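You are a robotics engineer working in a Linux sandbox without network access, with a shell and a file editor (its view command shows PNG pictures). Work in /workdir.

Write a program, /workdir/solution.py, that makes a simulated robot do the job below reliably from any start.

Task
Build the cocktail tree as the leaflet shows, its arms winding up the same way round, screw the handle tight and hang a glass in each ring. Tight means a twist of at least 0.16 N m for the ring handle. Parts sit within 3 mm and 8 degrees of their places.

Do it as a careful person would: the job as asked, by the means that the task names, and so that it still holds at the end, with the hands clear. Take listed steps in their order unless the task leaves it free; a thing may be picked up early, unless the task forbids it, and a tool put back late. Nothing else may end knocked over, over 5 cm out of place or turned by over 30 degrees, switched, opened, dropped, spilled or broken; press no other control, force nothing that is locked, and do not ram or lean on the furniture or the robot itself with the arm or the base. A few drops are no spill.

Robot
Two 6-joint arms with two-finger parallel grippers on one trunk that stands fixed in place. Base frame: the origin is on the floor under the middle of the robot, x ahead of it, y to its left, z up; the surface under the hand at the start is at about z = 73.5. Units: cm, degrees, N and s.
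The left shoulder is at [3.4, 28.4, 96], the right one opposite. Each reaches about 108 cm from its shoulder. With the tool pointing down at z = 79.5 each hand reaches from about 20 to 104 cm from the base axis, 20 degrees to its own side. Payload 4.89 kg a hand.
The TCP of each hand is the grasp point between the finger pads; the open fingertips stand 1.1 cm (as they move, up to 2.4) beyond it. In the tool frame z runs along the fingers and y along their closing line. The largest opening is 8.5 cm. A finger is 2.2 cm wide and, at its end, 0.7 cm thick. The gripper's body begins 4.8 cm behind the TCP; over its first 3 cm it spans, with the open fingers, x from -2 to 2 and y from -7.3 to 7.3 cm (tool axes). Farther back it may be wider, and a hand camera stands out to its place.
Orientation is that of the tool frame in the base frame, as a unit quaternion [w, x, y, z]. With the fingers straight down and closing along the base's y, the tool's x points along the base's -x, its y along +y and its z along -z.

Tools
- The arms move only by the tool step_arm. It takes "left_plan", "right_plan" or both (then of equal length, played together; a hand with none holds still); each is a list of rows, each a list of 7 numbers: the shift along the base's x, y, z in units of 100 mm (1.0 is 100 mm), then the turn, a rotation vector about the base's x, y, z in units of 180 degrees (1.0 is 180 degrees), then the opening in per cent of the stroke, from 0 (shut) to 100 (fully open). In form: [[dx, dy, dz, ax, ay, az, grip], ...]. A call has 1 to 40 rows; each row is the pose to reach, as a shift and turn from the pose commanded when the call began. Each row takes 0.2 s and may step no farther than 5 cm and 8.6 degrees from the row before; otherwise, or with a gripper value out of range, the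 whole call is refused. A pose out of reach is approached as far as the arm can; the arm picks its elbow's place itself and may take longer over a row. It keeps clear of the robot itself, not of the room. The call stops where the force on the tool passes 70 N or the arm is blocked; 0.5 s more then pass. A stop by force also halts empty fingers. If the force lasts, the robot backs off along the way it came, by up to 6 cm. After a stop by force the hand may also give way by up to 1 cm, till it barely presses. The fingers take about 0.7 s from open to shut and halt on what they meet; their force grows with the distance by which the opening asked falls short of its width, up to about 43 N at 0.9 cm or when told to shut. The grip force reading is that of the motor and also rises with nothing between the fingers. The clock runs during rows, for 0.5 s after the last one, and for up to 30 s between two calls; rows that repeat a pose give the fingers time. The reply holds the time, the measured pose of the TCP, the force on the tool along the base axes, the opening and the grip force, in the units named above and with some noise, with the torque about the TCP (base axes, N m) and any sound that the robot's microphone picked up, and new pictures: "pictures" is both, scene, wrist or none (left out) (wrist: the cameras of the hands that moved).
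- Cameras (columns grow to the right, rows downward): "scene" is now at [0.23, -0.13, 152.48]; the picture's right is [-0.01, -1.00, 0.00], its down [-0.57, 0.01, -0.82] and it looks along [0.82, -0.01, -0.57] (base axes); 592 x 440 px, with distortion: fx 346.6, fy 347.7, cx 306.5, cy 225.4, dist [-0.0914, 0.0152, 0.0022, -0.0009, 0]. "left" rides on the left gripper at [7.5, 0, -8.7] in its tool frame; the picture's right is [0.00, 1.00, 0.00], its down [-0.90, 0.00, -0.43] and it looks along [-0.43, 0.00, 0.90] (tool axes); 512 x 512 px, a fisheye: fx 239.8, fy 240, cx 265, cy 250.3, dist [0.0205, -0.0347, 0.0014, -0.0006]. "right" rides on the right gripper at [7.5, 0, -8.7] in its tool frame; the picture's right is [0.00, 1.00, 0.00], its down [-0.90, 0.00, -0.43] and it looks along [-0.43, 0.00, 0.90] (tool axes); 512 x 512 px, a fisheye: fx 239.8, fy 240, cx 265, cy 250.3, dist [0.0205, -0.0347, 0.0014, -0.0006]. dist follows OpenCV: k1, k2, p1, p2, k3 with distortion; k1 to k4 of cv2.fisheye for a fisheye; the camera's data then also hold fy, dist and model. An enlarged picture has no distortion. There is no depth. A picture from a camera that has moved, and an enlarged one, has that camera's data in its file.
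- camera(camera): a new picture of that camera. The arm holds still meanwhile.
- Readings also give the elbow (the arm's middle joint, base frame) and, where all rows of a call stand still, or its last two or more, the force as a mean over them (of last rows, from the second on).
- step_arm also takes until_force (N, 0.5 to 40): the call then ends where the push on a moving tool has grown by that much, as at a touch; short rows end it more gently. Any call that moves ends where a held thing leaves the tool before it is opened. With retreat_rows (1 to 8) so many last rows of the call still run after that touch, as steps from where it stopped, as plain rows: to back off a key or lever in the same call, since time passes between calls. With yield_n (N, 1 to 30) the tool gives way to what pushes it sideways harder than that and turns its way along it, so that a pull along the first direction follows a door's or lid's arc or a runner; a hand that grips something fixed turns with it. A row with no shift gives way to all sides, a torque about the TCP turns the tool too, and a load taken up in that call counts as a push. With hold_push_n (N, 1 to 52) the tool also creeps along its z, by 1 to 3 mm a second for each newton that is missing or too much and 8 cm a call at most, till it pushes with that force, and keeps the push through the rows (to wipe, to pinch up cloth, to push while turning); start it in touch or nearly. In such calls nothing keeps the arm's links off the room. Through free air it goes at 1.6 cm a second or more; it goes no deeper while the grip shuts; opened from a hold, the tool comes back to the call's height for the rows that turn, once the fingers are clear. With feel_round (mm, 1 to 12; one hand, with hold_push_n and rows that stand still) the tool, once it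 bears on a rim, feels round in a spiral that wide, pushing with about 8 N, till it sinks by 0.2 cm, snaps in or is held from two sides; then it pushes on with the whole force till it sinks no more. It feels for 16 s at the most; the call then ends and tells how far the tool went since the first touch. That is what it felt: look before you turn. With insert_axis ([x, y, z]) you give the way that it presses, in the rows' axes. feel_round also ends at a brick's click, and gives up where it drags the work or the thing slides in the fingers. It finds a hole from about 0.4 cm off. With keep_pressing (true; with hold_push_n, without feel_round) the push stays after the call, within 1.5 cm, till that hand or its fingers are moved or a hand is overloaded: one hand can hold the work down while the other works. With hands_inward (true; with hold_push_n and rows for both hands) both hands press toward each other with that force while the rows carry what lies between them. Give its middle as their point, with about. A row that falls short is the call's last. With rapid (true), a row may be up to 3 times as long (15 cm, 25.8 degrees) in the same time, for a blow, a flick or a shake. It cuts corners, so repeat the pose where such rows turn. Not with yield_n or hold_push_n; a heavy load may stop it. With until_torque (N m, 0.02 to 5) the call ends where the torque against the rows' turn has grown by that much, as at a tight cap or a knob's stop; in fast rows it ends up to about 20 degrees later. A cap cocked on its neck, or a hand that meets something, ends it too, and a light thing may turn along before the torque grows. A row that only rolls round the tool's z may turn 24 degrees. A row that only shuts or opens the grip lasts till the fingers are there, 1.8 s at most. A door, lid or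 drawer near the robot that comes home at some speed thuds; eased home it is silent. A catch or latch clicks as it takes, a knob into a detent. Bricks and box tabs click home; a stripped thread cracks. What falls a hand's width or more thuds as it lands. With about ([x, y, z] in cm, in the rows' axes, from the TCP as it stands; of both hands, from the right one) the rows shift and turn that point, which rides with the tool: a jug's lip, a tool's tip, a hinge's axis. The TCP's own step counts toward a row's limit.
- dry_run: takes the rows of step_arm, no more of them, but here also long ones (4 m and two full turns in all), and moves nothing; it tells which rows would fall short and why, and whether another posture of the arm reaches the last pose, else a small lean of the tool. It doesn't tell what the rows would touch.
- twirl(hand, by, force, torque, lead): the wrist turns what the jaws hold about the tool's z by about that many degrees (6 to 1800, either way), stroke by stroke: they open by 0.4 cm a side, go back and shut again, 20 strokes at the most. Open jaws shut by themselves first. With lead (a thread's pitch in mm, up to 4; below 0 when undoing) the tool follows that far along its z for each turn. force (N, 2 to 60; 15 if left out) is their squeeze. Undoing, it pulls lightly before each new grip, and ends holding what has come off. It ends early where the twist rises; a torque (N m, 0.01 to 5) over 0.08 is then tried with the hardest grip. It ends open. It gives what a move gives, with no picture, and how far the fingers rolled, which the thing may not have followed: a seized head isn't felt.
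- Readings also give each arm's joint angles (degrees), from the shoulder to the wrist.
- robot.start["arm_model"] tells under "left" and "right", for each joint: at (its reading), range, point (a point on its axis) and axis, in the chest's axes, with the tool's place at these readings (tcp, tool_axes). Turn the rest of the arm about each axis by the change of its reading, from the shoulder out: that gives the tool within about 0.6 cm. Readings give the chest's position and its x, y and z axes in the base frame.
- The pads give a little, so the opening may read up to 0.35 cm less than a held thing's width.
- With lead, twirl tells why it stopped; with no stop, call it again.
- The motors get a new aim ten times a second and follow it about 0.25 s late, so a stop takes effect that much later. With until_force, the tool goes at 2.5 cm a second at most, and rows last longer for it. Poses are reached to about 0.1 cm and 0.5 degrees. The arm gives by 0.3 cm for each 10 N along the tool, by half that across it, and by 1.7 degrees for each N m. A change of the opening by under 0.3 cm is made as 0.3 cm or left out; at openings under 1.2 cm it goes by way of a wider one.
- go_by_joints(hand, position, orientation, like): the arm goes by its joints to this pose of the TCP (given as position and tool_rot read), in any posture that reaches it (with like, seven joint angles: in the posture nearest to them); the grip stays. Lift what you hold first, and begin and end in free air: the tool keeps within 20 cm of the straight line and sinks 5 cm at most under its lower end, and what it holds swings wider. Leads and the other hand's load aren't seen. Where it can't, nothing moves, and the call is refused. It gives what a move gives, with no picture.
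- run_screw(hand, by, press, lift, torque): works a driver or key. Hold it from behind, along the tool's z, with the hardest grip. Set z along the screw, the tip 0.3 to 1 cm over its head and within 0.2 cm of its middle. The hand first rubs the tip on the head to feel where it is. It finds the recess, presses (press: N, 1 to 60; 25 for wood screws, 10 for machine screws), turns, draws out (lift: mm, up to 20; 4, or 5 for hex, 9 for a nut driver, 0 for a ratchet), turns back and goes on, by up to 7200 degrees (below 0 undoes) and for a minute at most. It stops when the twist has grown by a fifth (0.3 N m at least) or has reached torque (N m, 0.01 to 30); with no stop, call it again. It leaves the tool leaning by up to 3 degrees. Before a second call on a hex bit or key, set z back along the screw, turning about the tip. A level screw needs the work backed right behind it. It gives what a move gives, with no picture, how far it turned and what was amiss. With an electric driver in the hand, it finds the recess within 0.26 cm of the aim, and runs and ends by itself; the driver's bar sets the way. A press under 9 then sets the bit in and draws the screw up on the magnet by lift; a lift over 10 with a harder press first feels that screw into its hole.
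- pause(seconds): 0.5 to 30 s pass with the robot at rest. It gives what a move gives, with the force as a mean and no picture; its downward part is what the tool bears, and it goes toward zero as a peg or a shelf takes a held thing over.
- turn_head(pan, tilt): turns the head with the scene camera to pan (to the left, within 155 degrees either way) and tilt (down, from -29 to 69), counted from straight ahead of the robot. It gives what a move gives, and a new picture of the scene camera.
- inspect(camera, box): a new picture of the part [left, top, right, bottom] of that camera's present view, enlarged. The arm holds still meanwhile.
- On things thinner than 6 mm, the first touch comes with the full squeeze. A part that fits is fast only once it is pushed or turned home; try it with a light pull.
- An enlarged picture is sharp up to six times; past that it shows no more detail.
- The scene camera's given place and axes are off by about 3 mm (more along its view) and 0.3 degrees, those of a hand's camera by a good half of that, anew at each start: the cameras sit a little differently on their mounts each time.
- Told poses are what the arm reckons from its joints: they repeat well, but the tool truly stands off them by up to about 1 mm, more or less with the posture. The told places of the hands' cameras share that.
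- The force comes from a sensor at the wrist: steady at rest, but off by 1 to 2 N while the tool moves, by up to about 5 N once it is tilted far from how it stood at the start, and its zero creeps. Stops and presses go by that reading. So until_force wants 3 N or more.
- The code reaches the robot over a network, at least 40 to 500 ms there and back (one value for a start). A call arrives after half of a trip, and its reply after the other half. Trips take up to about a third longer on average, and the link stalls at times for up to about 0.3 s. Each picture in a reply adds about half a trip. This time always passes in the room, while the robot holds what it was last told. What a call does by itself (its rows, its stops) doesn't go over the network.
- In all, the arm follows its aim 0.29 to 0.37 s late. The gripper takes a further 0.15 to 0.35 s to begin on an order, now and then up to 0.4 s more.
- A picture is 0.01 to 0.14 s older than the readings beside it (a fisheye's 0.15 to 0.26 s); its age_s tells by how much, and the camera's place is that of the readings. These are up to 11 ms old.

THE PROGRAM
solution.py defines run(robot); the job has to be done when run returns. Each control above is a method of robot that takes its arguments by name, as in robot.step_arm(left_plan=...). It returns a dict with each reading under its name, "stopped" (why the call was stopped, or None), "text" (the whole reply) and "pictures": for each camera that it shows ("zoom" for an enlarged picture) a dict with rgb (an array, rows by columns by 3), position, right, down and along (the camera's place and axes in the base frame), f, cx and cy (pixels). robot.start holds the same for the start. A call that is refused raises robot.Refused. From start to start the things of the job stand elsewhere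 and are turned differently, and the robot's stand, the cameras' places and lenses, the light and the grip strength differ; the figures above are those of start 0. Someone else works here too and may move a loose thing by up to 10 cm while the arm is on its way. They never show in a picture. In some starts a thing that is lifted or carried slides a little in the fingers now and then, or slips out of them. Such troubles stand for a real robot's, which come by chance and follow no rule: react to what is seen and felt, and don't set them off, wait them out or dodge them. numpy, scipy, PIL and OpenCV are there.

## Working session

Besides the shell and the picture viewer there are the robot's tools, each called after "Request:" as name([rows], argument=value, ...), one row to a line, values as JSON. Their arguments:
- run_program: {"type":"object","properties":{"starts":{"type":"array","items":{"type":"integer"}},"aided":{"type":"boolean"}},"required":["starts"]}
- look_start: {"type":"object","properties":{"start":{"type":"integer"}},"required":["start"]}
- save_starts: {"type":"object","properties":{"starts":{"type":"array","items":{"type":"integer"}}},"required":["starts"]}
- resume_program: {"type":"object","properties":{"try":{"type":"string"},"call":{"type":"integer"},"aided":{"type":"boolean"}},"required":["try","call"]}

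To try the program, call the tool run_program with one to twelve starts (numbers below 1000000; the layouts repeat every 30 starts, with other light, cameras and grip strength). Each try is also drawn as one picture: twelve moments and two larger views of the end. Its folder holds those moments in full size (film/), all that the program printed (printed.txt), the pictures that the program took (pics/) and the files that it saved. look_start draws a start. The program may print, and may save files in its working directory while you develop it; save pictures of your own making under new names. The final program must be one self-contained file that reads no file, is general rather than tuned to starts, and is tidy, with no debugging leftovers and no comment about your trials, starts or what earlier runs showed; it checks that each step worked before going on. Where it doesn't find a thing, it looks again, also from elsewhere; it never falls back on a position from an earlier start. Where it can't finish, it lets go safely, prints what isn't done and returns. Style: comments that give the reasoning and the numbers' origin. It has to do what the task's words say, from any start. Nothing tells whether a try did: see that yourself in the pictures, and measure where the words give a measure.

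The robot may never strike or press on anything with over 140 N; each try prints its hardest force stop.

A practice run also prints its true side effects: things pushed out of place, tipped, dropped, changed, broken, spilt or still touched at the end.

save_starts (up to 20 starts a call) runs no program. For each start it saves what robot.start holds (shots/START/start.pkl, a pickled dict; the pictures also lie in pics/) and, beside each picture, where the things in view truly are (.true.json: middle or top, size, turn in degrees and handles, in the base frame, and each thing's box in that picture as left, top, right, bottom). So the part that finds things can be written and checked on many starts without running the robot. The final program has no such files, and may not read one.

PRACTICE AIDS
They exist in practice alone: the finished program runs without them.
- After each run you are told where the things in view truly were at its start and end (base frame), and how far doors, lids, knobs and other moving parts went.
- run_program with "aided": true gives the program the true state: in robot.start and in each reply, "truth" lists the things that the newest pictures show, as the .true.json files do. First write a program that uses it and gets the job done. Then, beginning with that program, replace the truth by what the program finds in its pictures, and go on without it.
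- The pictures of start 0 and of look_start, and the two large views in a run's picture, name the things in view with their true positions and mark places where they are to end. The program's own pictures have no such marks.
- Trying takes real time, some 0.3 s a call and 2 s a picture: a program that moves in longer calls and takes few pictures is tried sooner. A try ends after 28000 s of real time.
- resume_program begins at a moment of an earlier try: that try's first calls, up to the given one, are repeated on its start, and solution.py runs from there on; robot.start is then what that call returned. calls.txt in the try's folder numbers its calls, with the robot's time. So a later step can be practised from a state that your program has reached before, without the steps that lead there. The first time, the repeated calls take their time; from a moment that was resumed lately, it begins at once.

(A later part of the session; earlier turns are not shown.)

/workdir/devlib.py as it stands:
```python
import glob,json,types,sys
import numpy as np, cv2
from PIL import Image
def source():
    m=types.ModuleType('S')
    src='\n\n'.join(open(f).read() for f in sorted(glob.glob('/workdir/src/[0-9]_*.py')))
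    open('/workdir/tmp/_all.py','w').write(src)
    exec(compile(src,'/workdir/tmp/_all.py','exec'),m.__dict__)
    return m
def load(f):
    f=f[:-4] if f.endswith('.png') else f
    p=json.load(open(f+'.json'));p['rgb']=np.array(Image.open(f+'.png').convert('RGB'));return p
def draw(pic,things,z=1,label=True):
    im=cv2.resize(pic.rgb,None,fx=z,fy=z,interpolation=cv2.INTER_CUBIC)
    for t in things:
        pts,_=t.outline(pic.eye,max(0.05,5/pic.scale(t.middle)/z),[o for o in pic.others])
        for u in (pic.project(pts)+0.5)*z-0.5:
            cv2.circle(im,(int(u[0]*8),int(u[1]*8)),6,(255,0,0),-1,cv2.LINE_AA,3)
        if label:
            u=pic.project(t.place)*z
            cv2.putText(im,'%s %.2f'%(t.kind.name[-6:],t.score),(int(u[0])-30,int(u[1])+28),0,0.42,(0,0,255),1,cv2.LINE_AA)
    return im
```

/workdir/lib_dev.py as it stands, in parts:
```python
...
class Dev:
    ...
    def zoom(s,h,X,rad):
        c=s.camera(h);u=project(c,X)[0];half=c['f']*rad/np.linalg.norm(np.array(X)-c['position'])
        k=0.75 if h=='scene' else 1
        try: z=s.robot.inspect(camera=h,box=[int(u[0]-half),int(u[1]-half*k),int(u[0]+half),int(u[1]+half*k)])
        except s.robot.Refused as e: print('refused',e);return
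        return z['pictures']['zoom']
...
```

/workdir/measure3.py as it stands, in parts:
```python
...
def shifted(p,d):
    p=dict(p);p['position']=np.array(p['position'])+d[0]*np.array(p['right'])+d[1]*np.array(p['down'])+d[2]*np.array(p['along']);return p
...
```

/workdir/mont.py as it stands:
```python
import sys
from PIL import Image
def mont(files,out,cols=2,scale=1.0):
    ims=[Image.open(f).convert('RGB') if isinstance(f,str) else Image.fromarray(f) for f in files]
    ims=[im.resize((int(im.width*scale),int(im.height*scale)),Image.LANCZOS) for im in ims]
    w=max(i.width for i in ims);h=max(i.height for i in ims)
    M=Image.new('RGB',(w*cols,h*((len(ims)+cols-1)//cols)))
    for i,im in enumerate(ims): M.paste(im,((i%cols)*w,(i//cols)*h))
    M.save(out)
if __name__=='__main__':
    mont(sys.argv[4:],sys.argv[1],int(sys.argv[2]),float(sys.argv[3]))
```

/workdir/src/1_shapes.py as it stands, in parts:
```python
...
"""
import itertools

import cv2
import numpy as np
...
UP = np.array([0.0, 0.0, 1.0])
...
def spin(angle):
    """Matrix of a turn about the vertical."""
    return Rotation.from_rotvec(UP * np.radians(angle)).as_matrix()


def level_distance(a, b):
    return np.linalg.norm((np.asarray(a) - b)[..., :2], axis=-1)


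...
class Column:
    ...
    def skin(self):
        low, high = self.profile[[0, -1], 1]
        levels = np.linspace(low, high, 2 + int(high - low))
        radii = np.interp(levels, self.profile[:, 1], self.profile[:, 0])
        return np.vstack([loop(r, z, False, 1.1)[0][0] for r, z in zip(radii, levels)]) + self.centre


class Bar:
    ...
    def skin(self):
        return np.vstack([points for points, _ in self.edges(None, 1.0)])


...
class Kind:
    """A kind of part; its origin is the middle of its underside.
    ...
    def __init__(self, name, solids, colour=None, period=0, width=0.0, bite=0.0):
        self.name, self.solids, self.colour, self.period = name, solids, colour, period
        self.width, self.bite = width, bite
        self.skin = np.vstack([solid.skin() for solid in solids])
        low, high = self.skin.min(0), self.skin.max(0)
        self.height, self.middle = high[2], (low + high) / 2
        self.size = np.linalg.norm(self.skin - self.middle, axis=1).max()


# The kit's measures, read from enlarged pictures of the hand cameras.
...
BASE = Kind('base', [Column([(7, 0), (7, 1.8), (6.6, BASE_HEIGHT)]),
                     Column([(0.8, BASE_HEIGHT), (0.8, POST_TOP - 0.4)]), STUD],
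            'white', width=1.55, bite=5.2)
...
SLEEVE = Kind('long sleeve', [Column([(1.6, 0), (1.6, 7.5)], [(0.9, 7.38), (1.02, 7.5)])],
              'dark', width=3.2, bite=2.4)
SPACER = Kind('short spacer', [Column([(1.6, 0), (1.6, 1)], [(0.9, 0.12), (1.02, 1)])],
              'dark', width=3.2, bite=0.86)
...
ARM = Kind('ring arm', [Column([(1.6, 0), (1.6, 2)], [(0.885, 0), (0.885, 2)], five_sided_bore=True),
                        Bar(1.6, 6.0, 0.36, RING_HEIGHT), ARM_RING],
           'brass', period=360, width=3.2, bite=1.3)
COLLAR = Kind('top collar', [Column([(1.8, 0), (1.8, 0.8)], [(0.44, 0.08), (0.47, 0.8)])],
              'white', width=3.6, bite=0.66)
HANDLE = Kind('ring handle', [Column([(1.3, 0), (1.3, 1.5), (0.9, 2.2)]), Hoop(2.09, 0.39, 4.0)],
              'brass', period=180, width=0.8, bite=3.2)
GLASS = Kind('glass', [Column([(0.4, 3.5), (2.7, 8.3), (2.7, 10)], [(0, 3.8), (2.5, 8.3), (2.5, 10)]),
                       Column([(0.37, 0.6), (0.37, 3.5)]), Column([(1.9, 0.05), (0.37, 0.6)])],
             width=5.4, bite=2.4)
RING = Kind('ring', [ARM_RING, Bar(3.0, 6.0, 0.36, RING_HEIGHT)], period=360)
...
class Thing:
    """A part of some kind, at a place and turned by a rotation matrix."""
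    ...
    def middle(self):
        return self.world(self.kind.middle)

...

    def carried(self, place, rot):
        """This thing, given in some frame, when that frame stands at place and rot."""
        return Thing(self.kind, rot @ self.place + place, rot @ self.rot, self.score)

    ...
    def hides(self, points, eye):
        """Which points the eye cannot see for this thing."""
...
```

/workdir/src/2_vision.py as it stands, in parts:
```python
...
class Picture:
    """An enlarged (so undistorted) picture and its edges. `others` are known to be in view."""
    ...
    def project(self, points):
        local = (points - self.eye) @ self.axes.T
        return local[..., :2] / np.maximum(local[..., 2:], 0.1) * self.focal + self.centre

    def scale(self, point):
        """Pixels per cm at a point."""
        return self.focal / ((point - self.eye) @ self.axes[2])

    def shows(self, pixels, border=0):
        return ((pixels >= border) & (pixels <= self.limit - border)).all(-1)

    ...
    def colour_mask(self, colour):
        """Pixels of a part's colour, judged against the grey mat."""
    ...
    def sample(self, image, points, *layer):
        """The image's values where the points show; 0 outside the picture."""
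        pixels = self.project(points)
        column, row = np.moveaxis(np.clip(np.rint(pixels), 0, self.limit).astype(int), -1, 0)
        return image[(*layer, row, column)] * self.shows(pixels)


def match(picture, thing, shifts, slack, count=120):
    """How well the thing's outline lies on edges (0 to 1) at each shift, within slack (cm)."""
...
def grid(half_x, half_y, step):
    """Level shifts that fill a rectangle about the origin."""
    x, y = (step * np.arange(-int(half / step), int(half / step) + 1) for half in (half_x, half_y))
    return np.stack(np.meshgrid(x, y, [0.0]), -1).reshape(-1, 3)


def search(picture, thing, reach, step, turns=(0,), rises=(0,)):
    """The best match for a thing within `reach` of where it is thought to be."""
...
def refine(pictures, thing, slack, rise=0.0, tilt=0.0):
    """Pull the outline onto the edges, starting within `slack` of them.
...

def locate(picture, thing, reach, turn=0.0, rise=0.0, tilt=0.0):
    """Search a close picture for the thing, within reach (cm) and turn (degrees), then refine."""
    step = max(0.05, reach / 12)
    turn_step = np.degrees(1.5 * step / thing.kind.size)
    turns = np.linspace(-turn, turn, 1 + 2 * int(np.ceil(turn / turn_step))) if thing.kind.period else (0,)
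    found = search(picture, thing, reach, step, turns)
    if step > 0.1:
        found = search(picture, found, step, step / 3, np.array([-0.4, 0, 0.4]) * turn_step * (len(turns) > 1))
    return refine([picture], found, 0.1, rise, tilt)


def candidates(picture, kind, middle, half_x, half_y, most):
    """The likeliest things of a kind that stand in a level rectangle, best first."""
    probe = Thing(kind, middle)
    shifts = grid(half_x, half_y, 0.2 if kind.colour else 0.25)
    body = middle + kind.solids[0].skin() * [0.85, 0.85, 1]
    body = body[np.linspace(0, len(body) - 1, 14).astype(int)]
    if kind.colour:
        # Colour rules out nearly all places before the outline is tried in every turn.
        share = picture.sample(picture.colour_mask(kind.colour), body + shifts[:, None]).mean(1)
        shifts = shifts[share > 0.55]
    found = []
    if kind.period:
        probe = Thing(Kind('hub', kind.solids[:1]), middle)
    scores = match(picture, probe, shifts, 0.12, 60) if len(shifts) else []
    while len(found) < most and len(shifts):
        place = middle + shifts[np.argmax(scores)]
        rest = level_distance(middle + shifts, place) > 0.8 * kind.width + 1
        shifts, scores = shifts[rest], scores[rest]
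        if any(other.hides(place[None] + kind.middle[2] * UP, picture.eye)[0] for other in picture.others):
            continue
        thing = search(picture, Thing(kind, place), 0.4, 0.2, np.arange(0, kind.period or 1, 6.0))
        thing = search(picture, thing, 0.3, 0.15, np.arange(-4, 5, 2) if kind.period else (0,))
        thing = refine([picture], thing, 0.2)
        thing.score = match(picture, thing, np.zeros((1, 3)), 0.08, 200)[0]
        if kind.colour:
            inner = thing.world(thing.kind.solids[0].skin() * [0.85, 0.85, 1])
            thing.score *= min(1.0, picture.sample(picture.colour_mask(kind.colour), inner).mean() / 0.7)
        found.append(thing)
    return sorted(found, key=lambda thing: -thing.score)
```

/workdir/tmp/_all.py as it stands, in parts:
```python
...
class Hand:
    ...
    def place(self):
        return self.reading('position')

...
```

```bash
cd /workdir && python3 - <<'EOF'
s=open('src/1_shapes.py').read()
s=s.replace("""        self.size = np.linalg.norm(self.skin - self.middle, axis=1).max()
""","""        self.size = np.linalg.norm(self.skin - self.middle, axis=1).max()
        self.radius = solids[0].profile[:, 0].max()
""")
s=s.replace("'brass', period=180, width=0.8, bite=3.2)","'brass', period=180, width=0.8, bite=3.8)")
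s=s.replace("width=5.4, bite=2.4)","width=5.4, bite=2.1)")
s=s.replace("import itertools\n","import itertools\nfrom collections import Counter, namedtuple\n")
s=s.replace("""    def carried(self, place, rot):""","""    def shifted(self, shift):
        return Thing(self.kind, self.place + shift, self.rot, self.score)

    def carried(self, place, rot):""")
open('src/1_shapes.py','w').write(s)
s=open('src/2_vision.py').read()
i=s.index('def locate(')
s=s[:i]+'''def locate(picture, thing, reach, turn=0.0, rise=0.0, tilt=0.0):
    """Search a close picture for the thing, within reach and rise (cm) and turn (degrees)."""
    step = max(0.05, reach / 12)
    turn_step = np.degrees(1.5 * step / thing.kind.size) if thing.kind.period else np.inf
    turns = np.linspace(-turn, turn, 1 + 2 * int(np.ceil(turn / turn_step)))
    found = search(picture, thing, reach, step, turns, np.linspace(-rise, rise, 1 + 2 * int(rise / 0.4)))
    if step > 0.1:
        found = search(picture, found, step, step / 3, turn_step * np.array([-0.4, 0, 0.4]) if len(turns) > 1 else (0,))
    return refine([picture], found, 0.12, rise, tilt)


def crowded(thing, others):
    """Whether the thing would stand where another one is."""
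    return any(level_distance(thing.place, other.place) < 0.8 * (thing.kind.radius + other.kind.radius)
               for other in others)


def candidates(picture, kind, places, most):
    """The likeliest things of a kind that stand at some of these places."""
    places = places[picture.shows(picture.project(places + kind.middle[2] * UP))]
    body = kind.solids[0].skin() * [0.85, 0.85, 1]
    body = body[np.linspace(0, len(body) - 1, 20).astype(int)]

    def coloured(places):
        return picture.sample(picture.colour_mask(kind.colour), body + places[:, None]).mean(1)

    if kind.colour:
        # Colour rules out nearly all places before the outline is tried.
        places = places[coloured(places) > 0.55]
    if not len(places):
        return []
    # A part that is not round is first sought by its round hub alone.
    probe = Thing(Kind('hub', kind.solids[:1]) if kind.period else kind, places.mean(0))
    scores, found = match(picture, probe, places - probe.place, 0.12, 60), []
    while len(found) < most and len(places) and scores.max() > 0.25:
        thing = Thing(kind, places[scores.argmax()])
        rest = level_distance(places, thing.place) > 1.6 * kind.radius
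        places, scores = places[rest], scores[rest]
        centre = thing.place[None] + kind.middle[2] * UP
        if crowded(thing, picture.others) or any(o.hides(centre, picture.eye)[0] for o in picture.others):
            continue
        thing = search(picture, thing, 0.5, 0.25, np.arange(0, kind.period or 1, 8.0))
        thing = search(picture, thing, 0.3, 0.15, np.arange(-6, 7, 2) if kind.period else (0,))
        thing = refine([picture], thing, 0.2)
        thing.score = match(picture, thing, np.zeros((1, 3)), 0.08, 200)[0]
        if kind.colour:
            thing.score *= min(1.0, coloured(thing.place[None])[0] / 0.7)
        found.append(thing)
    return found


def take_stock(pictures, wanted, places):
    """The best matches for the wanted kinds and counts; what is found hides what lies behind it."""
    found = []
    for kind in (BASE, SLEEVE, ARM, HANDLE, COLLAR, SPACER, GLASS):
        best = []
        offered = [thing for picture in pictures if wanted[kind]
                   for thing in candidates(picture, kind, places, wanted[kind] + 2)]
        for thing in sorted(offered, key=lambda thing: -thing.score):
            if len(best) < wanted[kind] and thing.score > 0.4 and not crowded(thing, best):
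                best.append(thing)
        for picture in pictures:
            picture.others += best
        found += best
    return found
'''
open('src/2_vision.py','w').write(s)
EOF
cat > t_survey.py <<'EOF'
import time,glob,sys
from devlib import *
from mont import mont
S=source()
ims=[]
for st in sys.argv[1:]:
    t0=time.time()
    pics=[S.Picture(load(f)) for f in sorted(glob.glob(f'runs/{st}/pics/*zoom.png'))]
    c=S.take_stock(pics,S.Counter(S.KIT+[S.BASE]),np.array([80,0,74.4])+S.grid(26,62,0.25))
    print(st,'%.1fs'%(time.time()-t0),' '.join('%s(%.1f,%.1f,%.0f|%.2f)'%(t.kind.name[-4:],*t.place[:2],t.yaw,t.score) for t in c))
    for pic in pics: pic.others=[];ims.append(draw(pic,c))
mont(ims,'tmp/m.png',3)
EOF
python3 t_survey.py 009_start5 009_start9 009_start23
cat > t_close.py <<'EOF'
import time,glob,sys
from devlib import *
from mont import mont
np.set_printoptions(precision=2,suppress=True,linewidth=170)
S=source();T=S.Thing
ims=[]
tests=[(n,T(S.POST_END,[87.3,9.1,74.4],S.spin(-70))) for n in (7,12,17,20,24)]
tests+=[(n,T(S.ARM,[72.8,22.5,74.4],S.spin(93))) for n in (27,28,31,32)]
tests+=[(n,T(S.HANDLE,[69.8,43.5,74.4],S.spin(93))) for n in (34,36,39)]
tests+=[(n,T(S.SPACER,[75.8,-4,74.4])) for n in (43,47)]+[(n,T(S.COLLAR,[90.3,-11,74.4])) for n in (44,48)]+[(45,T(S.SLEEVE,[90.3,-4.5,74.4]))]
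tests+=[(n,T(S.GLASS,[72.3,-23,74.4])) for n in (52,54)]
for n,t in tests:
    pic=S.Picture(load(f'runs/006_start0/pics/{n:03d}_zoom'));t0=time.time()
    f=S.locate(pic,t.shifted([0.3,-0.4,0]),1.2,36 if t.kind is S.POST_END else 8)
    t1=time.time();g=S.refine([pic],f,0.1,0.5,4)
    print(n,t.kind.name,'%.1fs'%(t1-t0),f.place,'%.1f %.2f'%(f.yaw,f.score),'| free',g.place,'%.1f tilt %.1f %.2f'%(g.yaw,g.tilt,g.score),'px/cm %.0f faint %.3f'%(pic.scale(f.middle),pic.faint))
    ims.append(draw(pic,[f]))
mont(ims,'tmp/m.png',5,0.75)
EOF
python3 t_close.py
```

```text
009_start5 6.4s base(87.0,9.0,0|0.53) eeve(89.3,-4.5,-0|0.70)  arm(87.1,37.2,89|0.62)  arm(78.2,37.3,89|0.61)  arm(90.0,22.3,89|0.61)  arm(72.2,22.4,89|0.59)  arm(81.1,22.4,89|0.54) ndle(69.3,43.3,89|0.66) llar(89.3,-10.9,0|0.73) acer(74.9,-10.4,-0|0.67) acer(81.9,-10.4,-0|0.66) acer(81.9,-3.9,-0|0.65) acer(75.0,-3.9,0|0.65) lass(89.8,-17.9,-0|0.57) lass(80.4,-18.4,0|0.55) lass(71.4,-22.8,0|0.55) lass(89.6,-27.8,-0|0.54) lass(80.3,-28.3,-0|0.51)
009_start9 5.3s base(88.1,8.9,0|0.53) eeve(90.8,-4.7,-0|0.71)  arm(87.8,37.3,90|0.64)  arm(78.8,37.2,90|0.63)  arm(91.0,22.3,90|0.62)  arm(72.9,22.3,90|0.58)  arm(81.9,22.3,90|0.58) ndle(69.7,43.2,89|0.68) llar(90.8,-11.3,-0|0.73) acer(83.2,-10.8,0|0.70) acer(76.2,-10.8,-0|0.69) acer(83.2,-4.3,0|0.68) acer(76.1,-4.3,0|0.67) lass(91.5,-18.3,0|0.57) lass(82.0,-18.9,0|0.56) lass(91.5,-28.4,-0|0.56) lass(72.9,-23.4,0|0.55) lass(82.0,-29.0,-0|0.53)
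009_start23 5.7s base(87.8,9.2,0|0.54) eeve(90.3,-4.4,-0|0.72)  arm(88.0,37.8,89|0.63)  arm(79.0,37.8,89|0.63)  arm(90.9,22.7,89|0.62)  arm(72.9,22.8,89|0.61)  arm(81.9,22.7,89|0.52) ndle(70.0,43.8,90|0.69) llar(90.2,-10.8,0|0.72) acer(82.7,-10.3,0|0.70) acer(75.7,-10.3,0|0.69) acer(82.8,-3.9,-0|0.67) acer(75.8,-3.8,0|0.67) lass(90.8,-17.9,0|0.54) lass(81.3,-18.4,0|0.53) lass(90.6,-27.8,-0|0.53) lass(72.3,-22.9,0|0.52) lass(81.2,-28.4,0|0.49)
7 post 0.3s [87.55  8.98 74.4 ] -89.9 0.75 | free [87.65  8.94 74.54] -89.8 tilt 0.9 0.73 px/cm 70 faint 0.023
12 post 0.3s [87.39  9.05 74.4 ] -90.4 0.75 | free [87.54  8.9  74.53] -90.2 tilt 1.0 0.80 px/cm 70 faint 0.023
17 post 0.2s [87.75  9.22 74.4 ] -89.3 0.70 | free [87.44  9.05 74.51] -89.6 tilt 0.1 0.79 px/cm 70 faint 0.010
20 post 0.2s [88.67  8.7  74.4 ] -89.7 0.45 | free [88.42  8.46 74.42] -92.1 tilt 0.7 0.57 px/cm 68 faint 0.018
24 post 0.3s [87.36  9.04 74.4 ] -89.7 0.78 | free [87.48  9.   74.53] -89.7 tilt 0.5 0.79 px/cm 69 faint 0.014
27 ring arm 0.2s [72.71 22.6  74.4 ] 89.9 0.68 | free [72.79 22.63 74.2 ] 90.2 tilt 1.0 0.81 px/cm 35 faint 0.011
28 ring arm 0.3s [72.72 22.61 74.4 ] 90.2 0.88 | free [72.75 22.59 74.3 ] 90.3 tilt 0.4 0.88 px/cm 80 faint 0.010
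31 ring arm 0.2s [72.69 22.71 74.4 ] 89.8 0.75 | free [72.88 22.67 74.14] 90.5 tilt 1.0 0.91 px/cm 35 faint 0.011
32 ring arm 0.3s [72.68 22.88 74.4 ] 90.1 0.50 | free [72.91 22.59 74.08] 90.2 tilt 0.2 0.90 px/cm 80 faint 0.010
34 ring handle 0.1s [69.51 43.59 74.4 ] 86.3 0.42 | free [69.92 43.59 74.15] 89.5 tilt 0.1 0.74 px/cm 56 faint 0.013
36 ring handle 0.1s [69.53 44.   74.4 ] 91.5 0.33 | free [69.9  43.49 74.01] 90.2 tilt 0.0 0.81 px/cm 61 faint 0.012
39 ring handle 0.1s [69.69 43.54 74.4 ] 89.7 0.72 | free [69.73 43.55 74.14] 90.0 tilt 0.5 0.88 px/cm 56 faint 0.010
43 short spacer 0.1s [75.98 -3.9  74.4 ] -8.0 0.90 | free [75.99 -3.9  74.38] -8.0 tilt 0.6 0.93 px/cm 77 faint 0.010
47 short spacer 0.1s [75.95 -3.78 74.4 ] -8.0 0.92 | free [75.96 -3.77 74.39] -8.0 tilt 0.4 0.92 px/cm 78 faint 0.010
44 top collar 0.1s [ 90.5  -10.93  74.4 ] -8.0 0.88 | free [ 90.48 -10.92  74.43] -8.0 tilt 0.3 0.89 px/cm 53 faint 0.010
48 top collar 0.1s [ 90.54 -10.82  74.4 ] -8.0 0.69 | free [ 90.38 -10.86  74.53] -8.0 tilt 0.4 0.86 px/cm 52 faint 0.010
45 long sleeve 0.1s [90.51 -4.4  74.4 ] -8.0 0.52 | free [90.64 -4.41 74.24] -8.0 tilt 0.3 0.52 px/cm 43 faint 0.010
52 glass 0.1s [ 72.44 -22.91  74.4 ] -8.0 0.72 | free [ 72.34 -22.95  74.44] -8.0 tilt 0.1 0.75 px/cm 37 faint 0.010
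54 glass 0.1s [ 72.4 -22.9  74.4] -8.0 0.80 | free [ 72.31 -22.86  74.37] -8.0 tilt 0.6 0.80 px/cm 37 faint 0.010
```

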